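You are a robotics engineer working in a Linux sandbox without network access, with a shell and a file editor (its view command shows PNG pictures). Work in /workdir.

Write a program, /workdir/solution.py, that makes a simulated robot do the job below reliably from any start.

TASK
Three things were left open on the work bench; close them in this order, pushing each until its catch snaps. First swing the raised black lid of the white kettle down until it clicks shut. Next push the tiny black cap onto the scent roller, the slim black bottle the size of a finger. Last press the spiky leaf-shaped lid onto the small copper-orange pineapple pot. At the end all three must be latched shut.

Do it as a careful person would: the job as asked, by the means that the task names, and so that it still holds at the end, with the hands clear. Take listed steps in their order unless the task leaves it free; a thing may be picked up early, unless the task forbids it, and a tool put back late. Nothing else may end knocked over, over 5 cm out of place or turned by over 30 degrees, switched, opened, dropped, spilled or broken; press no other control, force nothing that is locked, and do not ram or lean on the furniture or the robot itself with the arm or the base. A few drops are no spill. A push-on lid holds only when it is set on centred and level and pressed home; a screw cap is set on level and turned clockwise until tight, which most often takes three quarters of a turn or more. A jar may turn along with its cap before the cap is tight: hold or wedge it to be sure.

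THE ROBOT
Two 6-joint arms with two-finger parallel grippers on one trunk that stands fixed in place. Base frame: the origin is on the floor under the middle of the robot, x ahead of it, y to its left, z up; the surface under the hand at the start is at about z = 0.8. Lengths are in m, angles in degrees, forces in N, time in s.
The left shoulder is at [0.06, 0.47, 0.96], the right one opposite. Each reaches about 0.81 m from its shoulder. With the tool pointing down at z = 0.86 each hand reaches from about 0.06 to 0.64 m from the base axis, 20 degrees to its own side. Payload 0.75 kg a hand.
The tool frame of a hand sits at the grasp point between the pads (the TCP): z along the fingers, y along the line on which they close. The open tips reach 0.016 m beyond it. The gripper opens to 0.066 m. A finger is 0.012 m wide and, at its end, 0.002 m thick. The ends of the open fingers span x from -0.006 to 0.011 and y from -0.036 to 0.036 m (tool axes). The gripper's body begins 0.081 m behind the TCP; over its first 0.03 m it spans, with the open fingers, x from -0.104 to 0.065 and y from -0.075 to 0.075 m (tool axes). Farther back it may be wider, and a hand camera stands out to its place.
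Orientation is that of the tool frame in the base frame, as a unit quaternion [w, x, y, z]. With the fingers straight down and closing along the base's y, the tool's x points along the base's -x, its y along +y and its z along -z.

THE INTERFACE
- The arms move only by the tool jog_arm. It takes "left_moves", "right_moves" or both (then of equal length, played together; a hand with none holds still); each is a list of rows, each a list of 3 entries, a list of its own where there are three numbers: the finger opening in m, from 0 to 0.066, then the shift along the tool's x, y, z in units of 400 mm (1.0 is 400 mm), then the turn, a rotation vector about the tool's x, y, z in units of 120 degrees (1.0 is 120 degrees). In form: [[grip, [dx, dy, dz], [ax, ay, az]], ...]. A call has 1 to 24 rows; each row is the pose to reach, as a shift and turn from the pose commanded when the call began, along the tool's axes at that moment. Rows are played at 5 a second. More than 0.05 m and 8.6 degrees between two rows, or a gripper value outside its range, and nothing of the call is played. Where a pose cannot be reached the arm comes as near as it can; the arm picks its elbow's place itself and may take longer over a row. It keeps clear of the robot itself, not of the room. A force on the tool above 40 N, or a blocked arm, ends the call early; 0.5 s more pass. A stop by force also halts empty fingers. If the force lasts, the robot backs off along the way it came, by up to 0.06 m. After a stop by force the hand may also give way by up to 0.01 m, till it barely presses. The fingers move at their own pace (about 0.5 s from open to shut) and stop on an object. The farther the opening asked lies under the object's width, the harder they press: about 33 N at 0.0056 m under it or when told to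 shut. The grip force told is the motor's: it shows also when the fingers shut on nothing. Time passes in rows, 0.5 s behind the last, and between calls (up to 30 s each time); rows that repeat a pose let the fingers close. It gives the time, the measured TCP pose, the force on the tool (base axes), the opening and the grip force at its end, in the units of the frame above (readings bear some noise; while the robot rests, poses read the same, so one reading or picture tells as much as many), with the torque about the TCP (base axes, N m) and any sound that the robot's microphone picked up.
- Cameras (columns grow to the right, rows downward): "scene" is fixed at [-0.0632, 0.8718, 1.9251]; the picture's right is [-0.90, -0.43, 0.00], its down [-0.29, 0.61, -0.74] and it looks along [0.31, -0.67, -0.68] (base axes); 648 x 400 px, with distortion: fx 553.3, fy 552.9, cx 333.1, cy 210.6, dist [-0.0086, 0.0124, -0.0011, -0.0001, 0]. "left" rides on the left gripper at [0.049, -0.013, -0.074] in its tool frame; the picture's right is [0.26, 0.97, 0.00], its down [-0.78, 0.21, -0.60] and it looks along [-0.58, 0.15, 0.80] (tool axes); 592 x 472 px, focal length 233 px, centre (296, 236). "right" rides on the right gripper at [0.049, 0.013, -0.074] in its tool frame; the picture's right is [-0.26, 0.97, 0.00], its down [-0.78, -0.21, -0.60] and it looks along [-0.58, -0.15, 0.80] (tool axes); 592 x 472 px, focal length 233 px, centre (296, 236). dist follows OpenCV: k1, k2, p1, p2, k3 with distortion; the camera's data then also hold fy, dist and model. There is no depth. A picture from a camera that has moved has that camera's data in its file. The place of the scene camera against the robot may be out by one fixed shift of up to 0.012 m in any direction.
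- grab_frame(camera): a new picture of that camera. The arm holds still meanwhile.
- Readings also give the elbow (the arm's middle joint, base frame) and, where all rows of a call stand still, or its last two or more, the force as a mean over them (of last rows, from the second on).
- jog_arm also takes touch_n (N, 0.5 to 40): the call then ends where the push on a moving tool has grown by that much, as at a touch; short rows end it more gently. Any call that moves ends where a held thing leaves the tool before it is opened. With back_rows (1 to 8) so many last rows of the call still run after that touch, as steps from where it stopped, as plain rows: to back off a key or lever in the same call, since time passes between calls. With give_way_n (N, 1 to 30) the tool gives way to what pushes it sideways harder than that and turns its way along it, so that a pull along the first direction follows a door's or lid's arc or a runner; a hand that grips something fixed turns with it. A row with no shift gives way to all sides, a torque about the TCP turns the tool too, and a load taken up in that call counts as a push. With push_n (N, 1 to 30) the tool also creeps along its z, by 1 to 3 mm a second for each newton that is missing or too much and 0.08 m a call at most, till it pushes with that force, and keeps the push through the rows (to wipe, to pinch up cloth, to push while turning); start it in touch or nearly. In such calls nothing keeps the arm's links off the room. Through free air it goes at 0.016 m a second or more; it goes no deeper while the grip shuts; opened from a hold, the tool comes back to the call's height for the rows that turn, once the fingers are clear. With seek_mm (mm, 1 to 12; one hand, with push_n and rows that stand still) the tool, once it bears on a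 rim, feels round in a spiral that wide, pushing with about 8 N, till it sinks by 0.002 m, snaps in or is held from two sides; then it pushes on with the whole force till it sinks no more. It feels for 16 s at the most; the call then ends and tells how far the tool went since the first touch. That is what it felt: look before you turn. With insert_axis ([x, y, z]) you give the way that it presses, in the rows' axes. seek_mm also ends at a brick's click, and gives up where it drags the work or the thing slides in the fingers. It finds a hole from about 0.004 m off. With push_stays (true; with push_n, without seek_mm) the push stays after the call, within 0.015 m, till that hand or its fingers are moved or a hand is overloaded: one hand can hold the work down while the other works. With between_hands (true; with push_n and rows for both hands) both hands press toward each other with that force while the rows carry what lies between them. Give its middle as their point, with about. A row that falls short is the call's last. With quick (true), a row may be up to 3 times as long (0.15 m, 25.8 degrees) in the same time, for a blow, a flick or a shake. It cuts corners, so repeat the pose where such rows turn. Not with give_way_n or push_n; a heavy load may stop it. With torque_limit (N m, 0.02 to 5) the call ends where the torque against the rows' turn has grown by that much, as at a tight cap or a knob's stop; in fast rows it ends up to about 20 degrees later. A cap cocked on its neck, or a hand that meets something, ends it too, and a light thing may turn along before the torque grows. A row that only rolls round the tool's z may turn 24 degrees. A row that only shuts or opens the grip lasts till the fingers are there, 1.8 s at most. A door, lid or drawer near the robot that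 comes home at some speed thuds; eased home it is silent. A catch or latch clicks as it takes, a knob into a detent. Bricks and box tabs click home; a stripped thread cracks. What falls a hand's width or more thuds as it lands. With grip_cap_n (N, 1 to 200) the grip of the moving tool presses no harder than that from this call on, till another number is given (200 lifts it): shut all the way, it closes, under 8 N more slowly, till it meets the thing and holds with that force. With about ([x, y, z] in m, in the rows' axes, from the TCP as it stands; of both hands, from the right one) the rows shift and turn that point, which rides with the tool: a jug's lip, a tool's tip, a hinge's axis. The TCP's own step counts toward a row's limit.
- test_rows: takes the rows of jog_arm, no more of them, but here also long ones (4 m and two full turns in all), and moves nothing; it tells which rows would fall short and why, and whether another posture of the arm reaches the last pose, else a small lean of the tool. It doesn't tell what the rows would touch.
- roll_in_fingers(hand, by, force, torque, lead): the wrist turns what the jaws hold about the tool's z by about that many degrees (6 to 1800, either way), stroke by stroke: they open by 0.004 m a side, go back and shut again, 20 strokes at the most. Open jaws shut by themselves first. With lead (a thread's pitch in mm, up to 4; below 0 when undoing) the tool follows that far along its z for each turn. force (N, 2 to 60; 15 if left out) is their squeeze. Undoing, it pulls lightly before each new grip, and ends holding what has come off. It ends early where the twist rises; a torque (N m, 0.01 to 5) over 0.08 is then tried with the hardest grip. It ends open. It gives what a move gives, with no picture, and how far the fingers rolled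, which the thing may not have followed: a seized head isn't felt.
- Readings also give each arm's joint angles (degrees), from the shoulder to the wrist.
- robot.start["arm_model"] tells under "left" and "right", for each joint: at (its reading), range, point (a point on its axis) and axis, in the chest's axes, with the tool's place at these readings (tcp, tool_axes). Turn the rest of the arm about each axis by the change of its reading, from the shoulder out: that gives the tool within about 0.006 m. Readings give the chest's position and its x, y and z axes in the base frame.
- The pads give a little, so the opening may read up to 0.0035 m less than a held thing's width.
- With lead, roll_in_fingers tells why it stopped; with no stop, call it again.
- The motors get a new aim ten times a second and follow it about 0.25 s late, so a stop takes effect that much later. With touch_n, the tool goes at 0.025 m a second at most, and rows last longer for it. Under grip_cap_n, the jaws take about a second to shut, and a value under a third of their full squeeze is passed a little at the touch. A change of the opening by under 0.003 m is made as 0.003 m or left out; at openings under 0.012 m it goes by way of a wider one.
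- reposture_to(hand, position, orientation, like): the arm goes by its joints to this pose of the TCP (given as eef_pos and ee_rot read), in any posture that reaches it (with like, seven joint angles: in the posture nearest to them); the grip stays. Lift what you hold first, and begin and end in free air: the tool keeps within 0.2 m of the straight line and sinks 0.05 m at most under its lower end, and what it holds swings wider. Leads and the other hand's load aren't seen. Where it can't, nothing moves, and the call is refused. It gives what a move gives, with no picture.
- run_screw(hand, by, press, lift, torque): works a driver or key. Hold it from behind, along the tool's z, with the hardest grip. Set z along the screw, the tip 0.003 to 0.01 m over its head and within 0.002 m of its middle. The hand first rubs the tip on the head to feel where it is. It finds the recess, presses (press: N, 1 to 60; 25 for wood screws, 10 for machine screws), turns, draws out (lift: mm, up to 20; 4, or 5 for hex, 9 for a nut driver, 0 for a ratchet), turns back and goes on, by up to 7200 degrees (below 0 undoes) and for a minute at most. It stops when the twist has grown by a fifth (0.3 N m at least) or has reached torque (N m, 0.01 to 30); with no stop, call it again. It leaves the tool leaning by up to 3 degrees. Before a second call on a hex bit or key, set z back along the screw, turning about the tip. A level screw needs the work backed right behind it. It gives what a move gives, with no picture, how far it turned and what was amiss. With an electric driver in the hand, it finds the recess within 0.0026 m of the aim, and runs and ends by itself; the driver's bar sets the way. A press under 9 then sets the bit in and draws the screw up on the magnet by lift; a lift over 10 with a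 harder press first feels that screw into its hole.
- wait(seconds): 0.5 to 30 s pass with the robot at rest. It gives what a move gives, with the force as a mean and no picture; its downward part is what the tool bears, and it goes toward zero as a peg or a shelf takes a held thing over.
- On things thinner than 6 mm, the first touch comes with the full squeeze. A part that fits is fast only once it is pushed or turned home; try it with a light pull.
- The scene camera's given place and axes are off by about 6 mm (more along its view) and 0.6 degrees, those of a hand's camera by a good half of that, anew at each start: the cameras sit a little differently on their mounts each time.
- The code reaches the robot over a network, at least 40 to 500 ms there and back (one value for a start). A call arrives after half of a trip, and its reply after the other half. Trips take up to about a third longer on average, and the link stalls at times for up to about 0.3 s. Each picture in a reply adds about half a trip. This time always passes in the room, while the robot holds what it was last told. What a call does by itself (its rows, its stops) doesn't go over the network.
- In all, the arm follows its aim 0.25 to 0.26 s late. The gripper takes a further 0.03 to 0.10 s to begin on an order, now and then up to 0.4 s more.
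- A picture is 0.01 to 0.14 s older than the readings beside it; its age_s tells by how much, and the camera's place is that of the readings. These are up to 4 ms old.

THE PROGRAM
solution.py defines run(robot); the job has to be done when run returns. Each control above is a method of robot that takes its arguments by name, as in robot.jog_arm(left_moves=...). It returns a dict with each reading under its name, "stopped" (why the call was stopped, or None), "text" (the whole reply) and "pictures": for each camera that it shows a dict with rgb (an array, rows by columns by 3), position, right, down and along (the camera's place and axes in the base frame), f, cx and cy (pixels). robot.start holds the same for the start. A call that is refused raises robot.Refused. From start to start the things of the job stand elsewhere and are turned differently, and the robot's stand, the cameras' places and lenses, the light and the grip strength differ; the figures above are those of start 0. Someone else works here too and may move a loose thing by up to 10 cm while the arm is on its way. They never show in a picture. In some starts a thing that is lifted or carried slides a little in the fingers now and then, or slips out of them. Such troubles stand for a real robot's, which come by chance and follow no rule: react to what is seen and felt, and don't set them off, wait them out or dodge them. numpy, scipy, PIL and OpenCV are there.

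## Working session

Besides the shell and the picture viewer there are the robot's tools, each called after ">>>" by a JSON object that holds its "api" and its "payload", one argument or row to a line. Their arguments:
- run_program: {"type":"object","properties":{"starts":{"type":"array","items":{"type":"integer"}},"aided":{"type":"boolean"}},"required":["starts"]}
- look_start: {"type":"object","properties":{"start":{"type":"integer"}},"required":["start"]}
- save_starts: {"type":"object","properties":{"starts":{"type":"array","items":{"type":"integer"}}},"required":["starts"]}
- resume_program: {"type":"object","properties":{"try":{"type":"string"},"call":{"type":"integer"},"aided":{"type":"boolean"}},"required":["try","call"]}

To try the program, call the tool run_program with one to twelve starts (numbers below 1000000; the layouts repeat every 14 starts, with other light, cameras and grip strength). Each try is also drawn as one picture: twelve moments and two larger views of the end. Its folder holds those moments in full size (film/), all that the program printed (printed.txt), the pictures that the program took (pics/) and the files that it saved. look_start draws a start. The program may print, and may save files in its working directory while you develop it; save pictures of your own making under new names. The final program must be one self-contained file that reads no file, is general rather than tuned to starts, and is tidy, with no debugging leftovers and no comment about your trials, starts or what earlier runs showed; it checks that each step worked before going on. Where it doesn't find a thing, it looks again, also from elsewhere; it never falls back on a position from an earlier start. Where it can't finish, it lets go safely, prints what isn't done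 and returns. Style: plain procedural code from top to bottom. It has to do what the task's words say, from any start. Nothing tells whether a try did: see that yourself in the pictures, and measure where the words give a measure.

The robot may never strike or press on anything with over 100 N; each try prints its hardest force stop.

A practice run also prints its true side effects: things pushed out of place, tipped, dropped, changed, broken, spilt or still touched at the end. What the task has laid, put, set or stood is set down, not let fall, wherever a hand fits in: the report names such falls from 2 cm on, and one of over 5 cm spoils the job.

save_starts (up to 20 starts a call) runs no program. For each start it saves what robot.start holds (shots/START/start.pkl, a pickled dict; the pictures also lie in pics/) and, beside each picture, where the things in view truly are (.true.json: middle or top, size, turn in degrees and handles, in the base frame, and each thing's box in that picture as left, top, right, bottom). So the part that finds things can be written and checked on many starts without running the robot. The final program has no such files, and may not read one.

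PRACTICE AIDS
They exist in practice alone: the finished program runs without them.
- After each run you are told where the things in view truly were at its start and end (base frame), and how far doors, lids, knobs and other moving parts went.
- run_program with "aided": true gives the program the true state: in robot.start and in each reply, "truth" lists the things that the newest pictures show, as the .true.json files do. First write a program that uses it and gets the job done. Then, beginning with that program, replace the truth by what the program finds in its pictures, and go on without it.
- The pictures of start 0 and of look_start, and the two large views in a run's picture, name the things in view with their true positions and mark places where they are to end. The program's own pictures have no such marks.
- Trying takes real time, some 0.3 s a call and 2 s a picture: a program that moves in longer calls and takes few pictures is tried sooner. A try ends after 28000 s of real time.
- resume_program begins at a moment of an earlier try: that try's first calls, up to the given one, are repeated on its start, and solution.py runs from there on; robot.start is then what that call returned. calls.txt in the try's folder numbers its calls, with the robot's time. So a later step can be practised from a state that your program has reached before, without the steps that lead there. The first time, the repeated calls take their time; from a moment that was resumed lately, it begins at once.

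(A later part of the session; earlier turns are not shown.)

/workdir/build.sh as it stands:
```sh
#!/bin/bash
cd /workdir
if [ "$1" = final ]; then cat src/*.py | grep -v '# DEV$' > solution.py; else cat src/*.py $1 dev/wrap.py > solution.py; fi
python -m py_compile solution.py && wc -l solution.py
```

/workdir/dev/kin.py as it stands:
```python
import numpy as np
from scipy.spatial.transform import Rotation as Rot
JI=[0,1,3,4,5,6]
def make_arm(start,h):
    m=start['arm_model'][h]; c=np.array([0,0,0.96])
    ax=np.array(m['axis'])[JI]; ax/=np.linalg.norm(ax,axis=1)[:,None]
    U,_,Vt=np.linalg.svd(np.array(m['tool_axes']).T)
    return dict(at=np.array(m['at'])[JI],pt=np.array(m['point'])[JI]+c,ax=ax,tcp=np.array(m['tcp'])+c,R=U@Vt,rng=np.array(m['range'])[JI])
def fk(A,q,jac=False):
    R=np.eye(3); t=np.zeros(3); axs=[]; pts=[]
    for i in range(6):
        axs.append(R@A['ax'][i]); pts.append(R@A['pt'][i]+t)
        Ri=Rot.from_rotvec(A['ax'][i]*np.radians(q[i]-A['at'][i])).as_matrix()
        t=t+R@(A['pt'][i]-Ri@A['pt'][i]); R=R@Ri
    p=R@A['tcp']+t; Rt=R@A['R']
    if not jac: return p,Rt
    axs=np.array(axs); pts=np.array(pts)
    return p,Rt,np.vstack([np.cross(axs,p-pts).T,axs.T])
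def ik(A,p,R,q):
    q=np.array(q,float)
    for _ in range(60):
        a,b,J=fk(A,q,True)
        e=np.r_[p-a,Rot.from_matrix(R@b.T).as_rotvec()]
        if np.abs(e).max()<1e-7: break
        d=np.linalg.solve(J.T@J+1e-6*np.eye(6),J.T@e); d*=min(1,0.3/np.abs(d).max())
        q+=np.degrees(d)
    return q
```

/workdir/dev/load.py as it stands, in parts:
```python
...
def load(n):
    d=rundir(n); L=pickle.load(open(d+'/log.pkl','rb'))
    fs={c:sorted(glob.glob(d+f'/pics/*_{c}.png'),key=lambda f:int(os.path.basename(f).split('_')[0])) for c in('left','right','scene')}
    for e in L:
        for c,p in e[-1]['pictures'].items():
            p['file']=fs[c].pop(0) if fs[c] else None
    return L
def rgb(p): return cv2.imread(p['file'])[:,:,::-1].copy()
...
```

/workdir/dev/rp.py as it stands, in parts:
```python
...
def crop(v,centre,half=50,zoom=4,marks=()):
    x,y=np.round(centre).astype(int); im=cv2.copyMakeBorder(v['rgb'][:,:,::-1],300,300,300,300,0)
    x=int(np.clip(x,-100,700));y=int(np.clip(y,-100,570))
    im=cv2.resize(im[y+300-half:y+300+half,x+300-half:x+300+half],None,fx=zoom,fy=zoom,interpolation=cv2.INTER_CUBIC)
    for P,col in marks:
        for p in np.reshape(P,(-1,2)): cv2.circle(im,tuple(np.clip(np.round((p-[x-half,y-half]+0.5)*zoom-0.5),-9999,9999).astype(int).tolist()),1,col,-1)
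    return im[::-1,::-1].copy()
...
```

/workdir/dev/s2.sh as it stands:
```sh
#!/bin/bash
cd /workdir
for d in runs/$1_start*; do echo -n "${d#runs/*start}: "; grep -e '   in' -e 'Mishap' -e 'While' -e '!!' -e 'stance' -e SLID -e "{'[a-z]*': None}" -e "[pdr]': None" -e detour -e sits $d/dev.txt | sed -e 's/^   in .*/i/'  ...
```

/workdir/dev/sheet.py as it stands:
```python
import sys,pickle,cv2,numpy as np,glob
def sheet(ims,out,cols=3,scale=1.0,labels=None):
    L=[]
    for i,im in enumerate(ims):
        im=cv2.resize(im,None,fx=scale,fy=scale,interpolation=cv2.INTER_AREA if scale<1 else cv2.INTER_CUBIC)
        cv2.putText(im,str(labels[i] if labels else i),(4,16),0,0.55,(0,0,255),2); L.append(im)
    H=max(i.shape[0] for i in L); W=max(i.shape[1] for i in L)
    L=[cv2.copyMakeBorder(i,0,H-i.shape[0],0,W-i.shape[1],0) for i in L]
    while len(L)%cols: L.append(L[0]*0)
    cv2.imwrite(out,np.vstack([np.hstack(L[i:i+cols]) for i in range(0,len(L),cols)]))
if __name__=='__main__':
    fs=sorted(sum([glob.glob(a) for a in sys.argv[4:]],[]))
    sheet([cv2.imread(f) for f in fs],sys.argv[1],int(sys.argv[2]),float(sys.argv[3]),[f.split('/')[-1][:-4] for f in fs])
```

>>> {"api": "run_program", "payload": {
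  "starts": [271834,777002,314164,600007,600021,600035]
}}

```text
start 271834: the program ran to its end; ended at 209 s after 160 calls; force stops 0; side effects: none; picture: runs/031_start271834/film.png
truly, at the start (base frame, m): kettle lid middle [0.397, 0.129, 1.056], turned to 81.9 degrees (shut 0.0, open 82.0); scent roller middle [0.415, -0.143, 0.824], turned -92.0 degrees; pineapple pot middle [0.596, -0.206, 0.833], turned 1.0 degrees; roller cap middle [0.4, -0.17, 0.81], turned 0.0 degrees; pineapple lid middle [0.47, -0.39, 0.823], turned 0.0 degrees; kettle switch middle [0.395, 0.227, 0.822], turned to -0.0 degrees (shut 0.0, open 14.0)
truly, at the end (base frame, m): kettle lid middle [0.447, 0.129, 0.999], turned to -0.0 degrees (shut 0.0, open 82.0); scent roller middle [0.414, -0.143, 0.824], turned -92.0 degrees; pineapple pot middle [0.595, -0.207, 0.833], turned 1.0 degrees; roller cap middle [0.414, -0.143, 0.853], turned -8.0 degrees; pineapple lid middle [0.595, -0.207, 0.883], turned 15.0 degrees; kettle switch middle [0.394, 0.227, 0.822], turned to 0.0 degrees (shut 0.0, open 14.0); add key middle [0.531, -0.505, 0.859], slid to -0.0 (shut 0.0, open 0.002); kettle middle [0.419, 0.13, 0.898], turned -180.0 degrees; start key middle [0.531, -0.545, 0.859], slid to -0.0 (shut 0.0, open 0.002)
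truly, parts that move: kettle lid turns from 0 (shut) to 82 (open) degrees: 81.9 at the start, -0 to 81.9 on the way, -0 at the end; kettle switch turns from 0 (shut) to 14 (open) degrees: -0 at the start, -0 to -0 on the way, 0 at the end; add key slides from 0 (shut) to 2 (open) mm: -0 at the start, -0 to -0 on the way, -0 at the end; start key slides from 0 (shut) to 2 (open) mm: -0 at the start, -0 to -0 on the way, -0 at the end; mat spray trigger turns from 0 (shut) to 20 (open) degrees: -0 at the start, -0 to -0 on the way, -0 at the end; clear key slides from 0 (shut) to 2 (open) mm: -0 at the start, -0 to -0 on the way, -0 at the end
All three are latched shut.

start 777002: the program ran to its end; ended at 174 s after 140 calls; force stops 0; side effects: none; picture: runs/031_start777002/film.png
truly, at the start (base frame, m): kettle lid middle [0.397, 0.129, 1.056], turned to 81.9 degrees (shut 0.0, open 82.0); scent roller middle [0.341, -0.113, 0.824], turned 92.0 degrees; pineapple pot middle [0.564, -0.354, 0.833], turned 173.0 degrees; roller cap middle [0.4, -0.17, 0.81], turned 0.0 degrees; pineapple lid middle [0.47, -0.39, 0.823], turned 0.0 degrees; kettle switch middle [0.395, 0.227, 0.822], turned to -0.0 degrees (shut 0.0, open 14.0)
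truly, at the end (base frame, m): kettle lid middle [0.447, 0.129, 0.999], turned to -0.0 degrees (shut 0.0, open 82.0); scent roller middle [0.341, -0.113, 0.824], turned 92.0 degrees; pineapple pot middle [0.563, -0.354, 0.833], turned 172.0 degrees; roller cap middle [0.341, -0.113, 0.853], turned 10.0 degrees; pineapple lid middle [0.563, -0.354, 0.883], turned 1.0 degrees; kettle switch middle [0.395, 0.227, 0.822], turned to 0.0 degrees (shut 0.0, open 14.0); add key middle [0.531, -0.505, 0.859], slid to -0.0 (shut 0.0, open 0.002); kettle middle [0.419, 0.13, 0.898], turned -180.0 degrees; start key middle [0.531, -0.545, 0.859], slid to -0.0 (shut 0.0, open 0.002)
truly, parts that move: kettle lid turns from 0 (shut) to 82 (open) degrees: 81.9 at the start, -0 to 81.9 on the way, -0 at the end; kettle switch turns from 0 (shut) to 14 (open) degrees: -0 at the start, -0 to -0 on the way, 0 at the end; add key slides from 0 (shut) to 2 (open) mm: -0 at the start, -0 to -0 on the way, -0 at the end; start key slides from 0 (shut) to 2 (open) mm: -0 at the start, -0 to -0 on the way, -0 at the end; middle bench drawer slides from 0 (shut) to 360 (open) mm: 0 at the start, 0 to 0 on the way, 0 at the end; mat spray trigger turns from 0 (shut) to 20 (open) degrees: -0 at the start, -0 to -0 on the way, -0 at the end; clear key slides from 0 (shut) to 2 (open) mm: -0 at the start, -0 to -0 on the way, -0 at the end
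All three are latched shut.

start 314164: the program ran to its end; ended at 205 s after 140 calls; force stops 0; side effects: none; picture: runs/031_start314164/film.png
truly, at the start (base frame, m): kettle lid middle [0.397, 0.129, 1.056], turned to 81.9 degrees (shut 0.0, open 82.0); scent roller middle [0.378, -0.141, 0.824], turned 139.0 degrees; pineapple pot middle [0.548, -0.314, 0.833], turned 55.0 degrees; roller cap middle [0.4, -0.17, 0.81], turned 0.0 degrees; pineapple lid middle [0.47, -0.39, 0.823], turned 0.0 degrees; kettle switch middle [0.395, 0.227, 0.822], turned to -0.0 degrees (shut 0.0, open 14.0)
truly, at the end (base frame, m): kettle lid middle [0.447, 0.129, 0.999], turned to -0.0 degrees (shut 0.0, open 82.0); scent roller middle [0.378, -0.141, 0.824], turned 139.0 degrees; pineapple pot middle [0.548, -0.314, 0.833], turned 55.0 degrees; roller cap middle [0.378, -0.141, 0.853], turned -65.0 degrees; pineapple lid middle [0.548, -0.314, 0.883], turned 6.0 degrees; kettle switch middle [0.395, 0.227, 0.822], turned to 0.0 degrees (shut 0.0, open 14.0); add key middle [0.531, -0.505, 0.859], slid to -0.0 (shut 0.0, open 0.002); kettle middle [0.419, 0.13, 0.898], turned -180.0 degrees; start key middle [0.531, -0.545, 0.859], slid to -0.0 (shut 0.0, open 0.002)
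truly, parts that move: kettle lid turns from 0 (shut) to 82 (open) degrees: 81.9 at the start, -0 to 81.9 on the way, -0 at the end; kettle switch turns from 0 (shut) to 14 (open) degrees: -0 at the start, -0 to -0 on the way, 0 at the end; add key slides from 0 (shut) to 2 (open) mm: -0 at the start, -0 to -0 on the way, -0 at the end; start key slides from 0 (shut) to 2 (open) mm: -0 at the start, -0 to -0 on the way, -0 at the end; mat spray trigger turns from 0 (shut) to 20 (open) degrees: -0 at the start, -0 to -0 on the way, -0 at the end; clear key slides from 0 (shut) to 2 (open) mm: -0 at the start, -0 to -0 on the way, -0 at the end
All three are latched shut.

start 600007: the program ran to its end; ended at 232 s after 192 calls; force stops 0; side effects: none; picture: runs/031_start600007/film.png
truly, at the start (base frame, m): kettle lid middle [0.397, 0.129, 1.056], turned to 81.9 degrees (shut 0.0, open 82.0); scent roller middle [0.48, 0.018, 0.824], turned 26.0 degrees; pineapple pot middle [0.547, -0.218, 0.833], turned 26.0 degrees; roller cap middle [0.4, -0.17, 0.81], turned 0.0 degrees; pineapple lid middle [0.47, -0.39, 0.823], turned 0.0 degrees; kettle switch middle [0.395, 0.227, 0.822], turned to -0.0 degrees (shut 0.0, open 14.0)
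truly, at the end (base frame, m): kettle lid middle [0.447, 0.129, 0.999], turned to -0.0 degrees (shut 0.0, open 82.0); scent roller middle [0.479, 0.017, 0.824], turned 26.0 degrees; pineapple pot middle [0.567, -0.149, 0.833], turned 31.0 degrees; pineapple lid middle [0.567, -0.149, 0.883], turned 21.0 degrees; roller cap middle [0.479, 0.017, 0.853], turned 17.0 degrees; kettle switch middle [0.395, 0.227, 0.822], turned to 0.0 degrees (shut 0.0, open 14.0); add key middle [0.531, -0.505, 0.859], slid to -0.0 (shut 0.0, open 0.002); kettle middle [0.419, 0.13, 0.898], turned 180.0 degrees
truly, parts that move: kettle lid turns from 0 (shut) to 82 (open) degrees: 81.9 at the start, -0 to 81.9 on the way, -0 at the end; kettle switch turns from 0 (shut) to 14 (open) degrees: -0 at the start, -0 to -0 on the way, 0 at the end; add key slides from 0 (shut) to 2 (open) mm: -0 at the start, -0 to -0 on the way, -0 at the end; start key slides from 0 (shut) to 2 (open) mm: -0 at the start, -0 to -0 on the way, -0 at the end; mat spray trigger turns from 0 (shut) to 20 (open) degrees: -0 at the start, -0 to -0 on the way, -0 at the end; clear key slides from 0 (shut) to 2 (open) mm: -0 at the start, -0 to -0 on the way, -0 at the end
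All three are latched shut.

start 600021: the program ran to its end; ended at 175 s after 140 calls; force stops 0; side effects: none; picture: runs/031_start600021/film.png
truly, at the start (base frame, m): kettle lid middle [0.397, 0.129, 1.056], turned to 81.9 degrees (shut 0.0, open 82.0); scent roller middle [0.48, 0.018, 0.824], turned 26.0 degrees; pineapple pot middle [0.547, -0.218, 0.833], turned 26.0 degrees; roller cap middle [0.4, -0.17, 0.81], turned 0.0 degrees; kettle switch middle [0.395, 0.227, 0.822], turned to -0.0 degrees (shut 0.0, open 14.0); pineapple lid middle [0.47, -0.39, 0.823], turned 0.0 degrees
truly, at the end (base frame, m): kettle lid middle [0.447, 0.129, 0.999], turned to -0.0 degrees (shut 0.0, open 82.0); scent roller middle [0.479, 0.019, 0.824], turned 27.0 degrees; pineapple pot middle [0.546, -0.219, 0.833], turned 26.0 degrees; pineapple lid middle [0.546, -0.219, 0.883], turned 16.0 degrees; roller cap middle [0.479, 0.019, 0.853], turned 6.0 degrees; kettle switch middle [0.394, 0.227, 0.822], turned to 0.0 degrees (shut 0.0, open 14.0); add key middle [0.531, -0.505, 0.859], slid to -0.0 (shut 0.0, open 0.002); kettle middle [0.419, 0.13, 0.898], turned -180.0 degrees
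truly, parts that move: kettle lid turns from 0 (shut) to 82 (open) degrees: 81.9 at the start, -0 to 81.9 on the way, -0 at the end; kettle switch turns from 0 (shut) to 14 (open) degrees: -0 at the start, -0 to -0 on the way, 0 at the end; add key slides from 0 (shut) to 2 (open) mm: -0 at the start, -0 to -0 on the way, -0 at the end; start key slides from 0 (shut) to 2 (open) mm: -0 at the start, -0 to -0 on the way, -0 at the end; clear key slides from 0 (shut) to 2 (open) mm: -0 at the start, -0 to -0 on the way, -0 at the end; mat spray trigger turns from 0 (shut) to 20 (open) degrees: -0 at the start, -0 to -0 on the way, -0 at the end
All three are latched shut.

start 600035: the program ran to its end; ended at 298 s after 186 calls; force stops 1, the hardest at 40 N; side effects: none; picture: runs/031_start600035/film.png
truly, at the start (base frame, m): kettle lid middle [0.397, 0.129, 1.056], turned to 81.9 degrees (shut 0.0, open 82.0); scent roller middle [0.48, 0.018, 0.824], turned 26.0 degrees; pineapple pot middle [0.547, -0.218, 0.833], turned 26.0 degrees; roller cap middle [0.4, -0.17, 0.81], turned 0.0 degrees; pineapple lid middle [0.47, -0.39, 0.823], turned 0.0 degrees; kettle switch middle [0.395, 0.227, 0.822], turned to -0.0 degrees (shut 0.0, open 14.0)
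truly, at the end (base frame, m): kettle lid middle [0.447, 0.129, 0.999], turned to -0.0 degrees (shut 0.0, open 82.0); scent roller middle [0.479, 0.019, 0.824], turned 27.0 degrees; pineapple pot middle [0.546, -0.218, 0.833], turned 26.0 degrees; pineapple lid middle [0.546, -0.218, 0.883], turned 15.0 degrees; roller cap middle [0.479, 0.019, 0.853], turned 22.0 degrees; kettle switch middle [0.395, 0.227, 0.822], turned to 0.0 degrees (shut 0.0, open 14.0); add key middle [0.531, -0.505, 0.859], slid to -0.0 (shut 0.0, open 0.002); kettle middle [0.419, 0.13, 0.898], turned -180.0 degrees
truly, parts that move: kettle lid turns from 0 (shut) to 82 (open) degrees: 81.9 at the start, 0 to 81.9 on the way, -0 at the end; kettle switch turns from 0 (shut) to 14 (open) degrees: -0 at the start, -0 to -0 on the way, 0 at the end; add key slides from 0 (shut) to 2 (open) mm: -0 at the start, -0 to -0 on the way, -0 at the end; start key slides from 0 (shut) to 2 (open) mm: -0 at the start, -0 to -0 on the way, -0 at the end; mat spray trigger turns from 0 (shut) to 20 (open) degrees: -0 at the start, -0 to -0 on the way, -0 at the end; clear key slides from 0 (shut) to 2 (open) mm: -0 at the start, -0 to -0 on the way, -0 at the end
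All three are latched shut.
```

```bash
cd /workdir; dev/s2.sh 031; grep -h '^kettle' runs/031_*/dev.txt | sed 's/.*\] \(-[0-9.]*\).*/\1/' | sort -rn | head -4 | tr '\n' ' '; grep -m1 spotted runs/031_start271834/dev.txt
```

```text
271834: click c0.0 ii i s0.75 snap s0.73 c0.1 ii ii snap s0.9 
314164: click c0.1 ii ii snap s0.73 c0.0 ii ii snap s0.92 
600007: click c1.6 c1.4 c1.4 ii i s0.8 snap s0.82 c0.3 c0.7 c0.6 ii snap s0.83 
600021: click c2.8 ii ii snap s0.79 c0.0 ii i snap s0.92 
600035: click c1.6 ii ii s0.77 !! 119 195.1 {'stopped': 'stopped in row 6 (right hand): the force on the tool passed its limit at 40 N (the readings are from after the stop); the commanded pose is now the measured one', 'stopped in row 6 (right hand)': 'the force on the tool passed its limit at 40 N (the readings are from after the stop); the commanded pose is now the measured one'} Mishap: the arm was stopped s0.77 snap s0.78 c0.0 ii ii snap s0.92 
777002: click c0.0 ii i snap s0.74 c0.0 ii ii snap s0.92 
-0.78 -0.8 -0.82 -0.82 spotted {'cap': (array([ 399., -178.]), 0.89), 'roller': (array([ 414., -152.]), 0.87), 'lid': (array([ 465., -400.]), 0.86), 'pot': (array([ 593., -218.]), 0.94)}
```

```bash
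cd /workdir; sed -n '/sits/,$p' runs/031_start600035/dev.txt | head -52 | cut -c1-110; python - <<'E'
import sys; sys.path.insert(0,'dev')
from load import *
L=load((31,600035)); ims=[];lab=[]
for i in range(100,128):
    n,kw,r=L[i]
    if n=='grab_frame': ims.append(cv2.imread(r['pictures']['right']['file'])); lab.append(i)
    elif i<122: print(i,np.array(r['right_eef_pos'])*1000,r['right_ft_force'],r['right_torque'],r['right_joint angles'])
sheet(ims[:4],'v/f35.png',4,0.7,lab)
E
```

```text
  sits [ 0.1  2.  -0. ] [0.77]
  cap [497.9   3.6] moved [-0.5 -0.1] [0.72]
   lower 5 [-0.3  0.7  0.2] [2.7 2.  5.3]
   push 3.0 [ 0.3 -0.3 -0.8] 6.7
   push 4.5 [-0.5  0.1 -0.8] 6.9
   push 6.0 [-0.9  0.1 -0.7] 10.3
   push 7.5 [-1.   0.3 -1. ] 10.7
   push 9.0 [-1.8 -0.1 -1.8] 13.8
   push 10.5 [-2.  -0.2 -1.7] 17.2
   push 12.0 [-2.1 -0.6 -2. ] 20.3
   push 13.5 [-2.1 -0.5 -1.9] 21.8
  !! 119 195.1 {'stopped': 'stopped in row 6 (right hand): the force on the tool passed its limit at 40 N (the
Mishap: the arm was stopped
  sits [-0.8  1.5 -0. ] [0.77]
  cap [497.    2.9] moved [-0.5 -0.3] [0.67]
   lower 4 [-0.8  0.9  0.2] [3.4 3.8 4.9]
   push 3.0 [ 0.4 -0.  -1.1] 4.8
   push 4.5 [ 0.3  0.  -1.5] 8.5
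   push 6.0 [-0.2  0.1 -1.5] 10.8
  !! 138 225.4 {'heard': 'snap'}
   push 7.5 [-1.6  0.5 -2.6] 9.4
  sits [-0.9  1.3 -0. ] [0.78]
spotted {'pot': (array([ 558., -237.]), 0.89)}
spotted {'pot': (array([ 558., -237.]), 0.89)}
  pot [ 557.8 -237. ] moved [0.1 0.1] [1.   0.79]
spotted {'lid': (array([ 475., -407.]), 0.81), 'pot': (array([ 555., -240.]), 0.8)}
spotted {'lid': (array([ 475., -407.]), 0.8), 'pot': None}
  lid [ 475.9 -406.7] moved [0.5 0.2] [0.86 0.24]
plan [0.8, 0.2, 0.0, 0.2, 1.0, 3.3, 7.1, 10.0]
  lid [ 475.9 -406.6] moved [0.  0.1] [0.91 0.23]
   lower 5 [-0.2  0.3  0. ] [-0.9  0.3  6.1]
  lid [ 475.8 -406.5] moved [-0.1  0.2] [0.9  0.33]
   held SLID [11.2 -0.7 43.2] change [-1.4  0.   0.4] [ 0.  -1.7  0.2] tilt 1.7 [0.8  0.39] [0.83 0.44] w 0.03
  stance 0.0
   held  [10.9 -0.7 43.1] change [-0.4  0.  -0.1] [-0.  -0.3 -0.1] tilt 0.8 [0.8  0.29] [0.8  0.31] w 0.0389
  pot [ 557.5 -237.1] moved [2.7 2.4] [0.7  0.72]
   lower 4 [-0.9 -0.2  0.4] [4.1 0.  5.3]
   in [-1.1 -0.4  6.9] [4.1 0.  5.3]
   in [-0.9 -0.4  5.7] [3.7 1.  5.5]
   in [-0.7 -0.2  3.9] [ 1.1 -1.2  4.1]
   in [0.  0.2 2.2] [1.4 0.3 5.2]
   push 3.0 [-0.6  0.1 -1.3] 0.0
  !! 178 283.8 {'heard': 'snap'}
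   push 4.5 [-0.5 -0.2 -2.5] 6.2
  sits [-0.6  0.1  0. ] [0.92 0.  ]
All three are latched shut.
100 [437.  -42.4 960.5] [-0.5, -0.8, -8.1] [0.31, -0.15, -0.07] [47.0, 27.6, 0.0, 73.3, 5.7, 54.4, -0.2]
102 [491.1   6.2 937. ] [-15.3, -15.5, -0.3] [-0.22, 0.34, 0.0] [46.4, 39.4, 0.0, 60.5, 6.3, 46.8, -1.1]
103 [490.2   7.  913.1] [3.1, 1.9, 5.4] [-0.27, 0.26, 0.09] [46.7, 40.2, 0.0, 63.8, 6.3, 42.0, -1.3]
105 [488.4   4.8 898.3] [3.2, 2.5, 5.7] [-0.24, 0.3, 0.03] [46.7, 40.4, 0.0, 66.6, 6.5, 38.7, -1.4]
106 [485.1   7.7 889.9] [3.5, 2.5, 5.4] [-0.23, 0.29, 0.03] [47.1, 40.8, 0.0, 67.4, 6.3, 37.4, -1.1]
107 [485.1   8.2 886. ] [2.8, 0.7, 5.3] [-0.24, 0.27, -0.01] [47.2, 41.2, 0.0, 67.4, 6.3, 37.0, -1.1]
108 [484.6   7.5 884. ] [4.1, 4.0, 4.8] [-0.28, 0.28, 0.05] [47.2, 41.3, 0.0, 67.7, 6.3, 36.8, -1.1]
109 [484.7   7.6 883. ] [2.7, 2.0, 5.3] [-0.25, 0.24, 0.07] [47.2, 41.4, 0.0, 67.8, 6.3, 36.6, -1.1]
111 [484.9   8.1 882.3] [7.1, 6.6, 6.7] [-0.21, 0.18, 0.08] [47.3, 41.4, 0.0, 67.9, 5.9, 36.1, -0.7]
112 [484.    7.8 882.4] [1.1, 0.4, 6.9] [-0.13, 0.04, 0.04] [47.3, 41.3, 0.0, 67.9, 5.9, 36.5, -0.7]
113 [483.6   7.5 882.4] [4.9, 4.1, 10.3] [-0.26, 0.2, 0.04] [47.4, 41.3, 0.0, 67.8, 5.6, 36.8, -0.3]
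114 [483.3   7.7 882.2] [-8.7, -10.7, 10.7] [0.12, -0.18, 0.04] [47.3, 41.4, 0.0, 67.7, 6.0, 37.1, -0.8]
115 [483.1   6.8 881.5] [-3.8, -4.9, 13.8] [-0.12, -0.07, 0.08] [47.3, 41.4, 0.0, 67.8, 6.1, 37.1, -0.8]
116 [483.    6.6 881.5] [-0.1, 0.8, 17.2] [-0.32, 0.0, 0.09] [47.3, 41.4, 0.0, 67.7, 5.9, 37.3, -0.5]
117 [483.2   6.4 881.4] [1.3, 4.1, 20.3] [-0.23, -0.08, 0.07] [47.1, 41.4, 0.0, 67.7, 6.6, 37.3, -1.4]
118 [483.2   6.4 881.3] [6.2, 6.3, 21.8] [0.06, -0.29, 0.07] [47.3, 41.4, 0.0, 67.8, 5.8, 37.2, -0.6]
119 [483.9   6.1 882.7] [-8.0, -9.5, -1.5] [0.28, -0.22, -0.01] [47.3, 41.2, 0.0, 67.9, 5.7, 37.2, -0.6]
121 [484.2   5.9 930.3] [0.6, -0.8, -8.1] [0.28, -0.13, 0.03] [47.2, 39.6, 0.0, 60.5, 4.6, 48.2, 0.9]
```

View /workdir/v/f35.png

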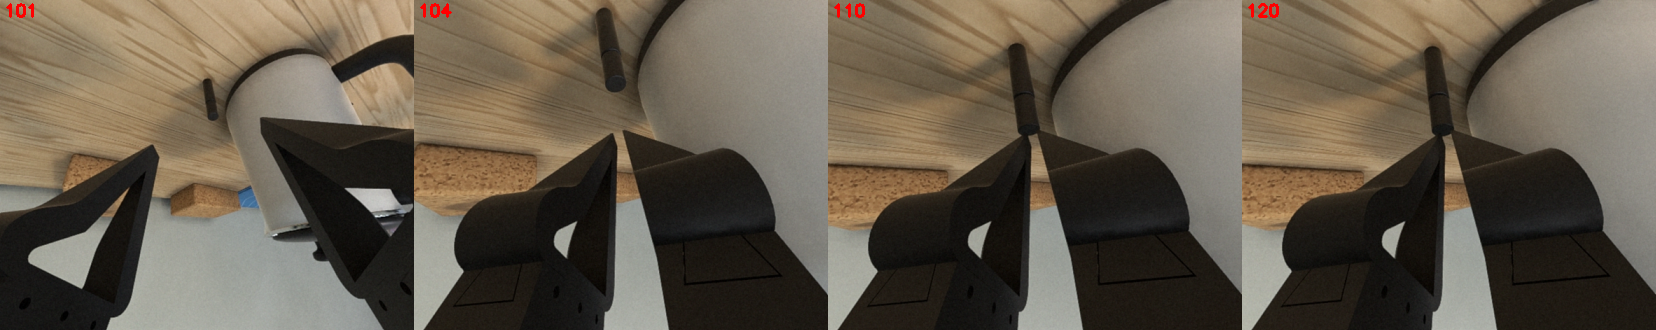

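```bash
cd /workdir; cat > dev/pr.py <<'E'
import sys,re; sys.path.insert(0,'dev')
from rp import *
ims=[];lab=[]
for d in sorted(glob.glob('runs/0[23][12459]_*')):
    n=(int(d[5:8]),int(d[14:])); L=load(n); G=[i for i,e in enumerate(L) if e[0]=='grab_frame']
    for a,b in zip(G,G[1:]):
        r=L[a-1][2]
        if 'right' in L[a][2]['pictures'] and 'right_gripper_width' in r and 0.003<r['right_gripper_width']<0.0085 and L[a+1][0]=='jog_arm' and len(L[a+1][1]['right_moves'])==7 and r['right_eef_pos'][2]<0.9:
            q=r['right_joint angles']; lean=180-q[1]-q[3]-q[5]
            ims.append(crop(dict(rgb=np.uint8(255*(rgb(L[a][2]['pictures']['right'])/255)**0.55)),(292,185),32,3)); lab.append(f'{n[1]%1000} L{lean:.0f} n{b-a-3}')
sheet(ims,'v/pr.png',8,1,lab)
E
python dev/pr.py
```

```text
(no output)
```

View /workdir/v/pr.png

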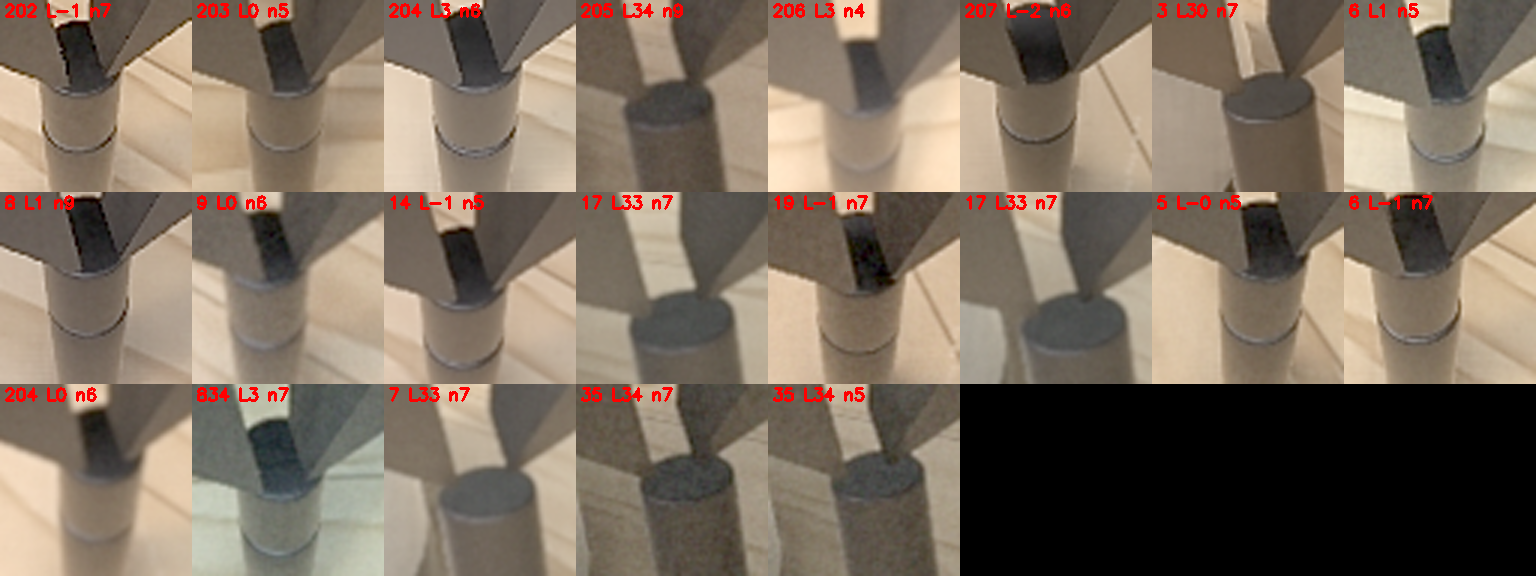

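```bash
cd /workdir && ./build.sh final && mkdir -p keep/src32 && cp src/*.py keep/src32/ && cp solution.py keep/solution32.py && md5sum solution.py && grep -n -e 'DEV' -e '\bmm(' -e '\bdg(' -e 'open(' -e truth -e 'print(' solution.py
```

```text
1261 solution.py
e10c9baa2b2922f2c366df3871d24f26  solution.py
1225:            print('While coming clear:', trouble)
1236:            print('Mishap:', trouble)
1261:    print('Not latched shut: ' + ', '.join(still_open) if still_open else 'All three are latched shut.')
```

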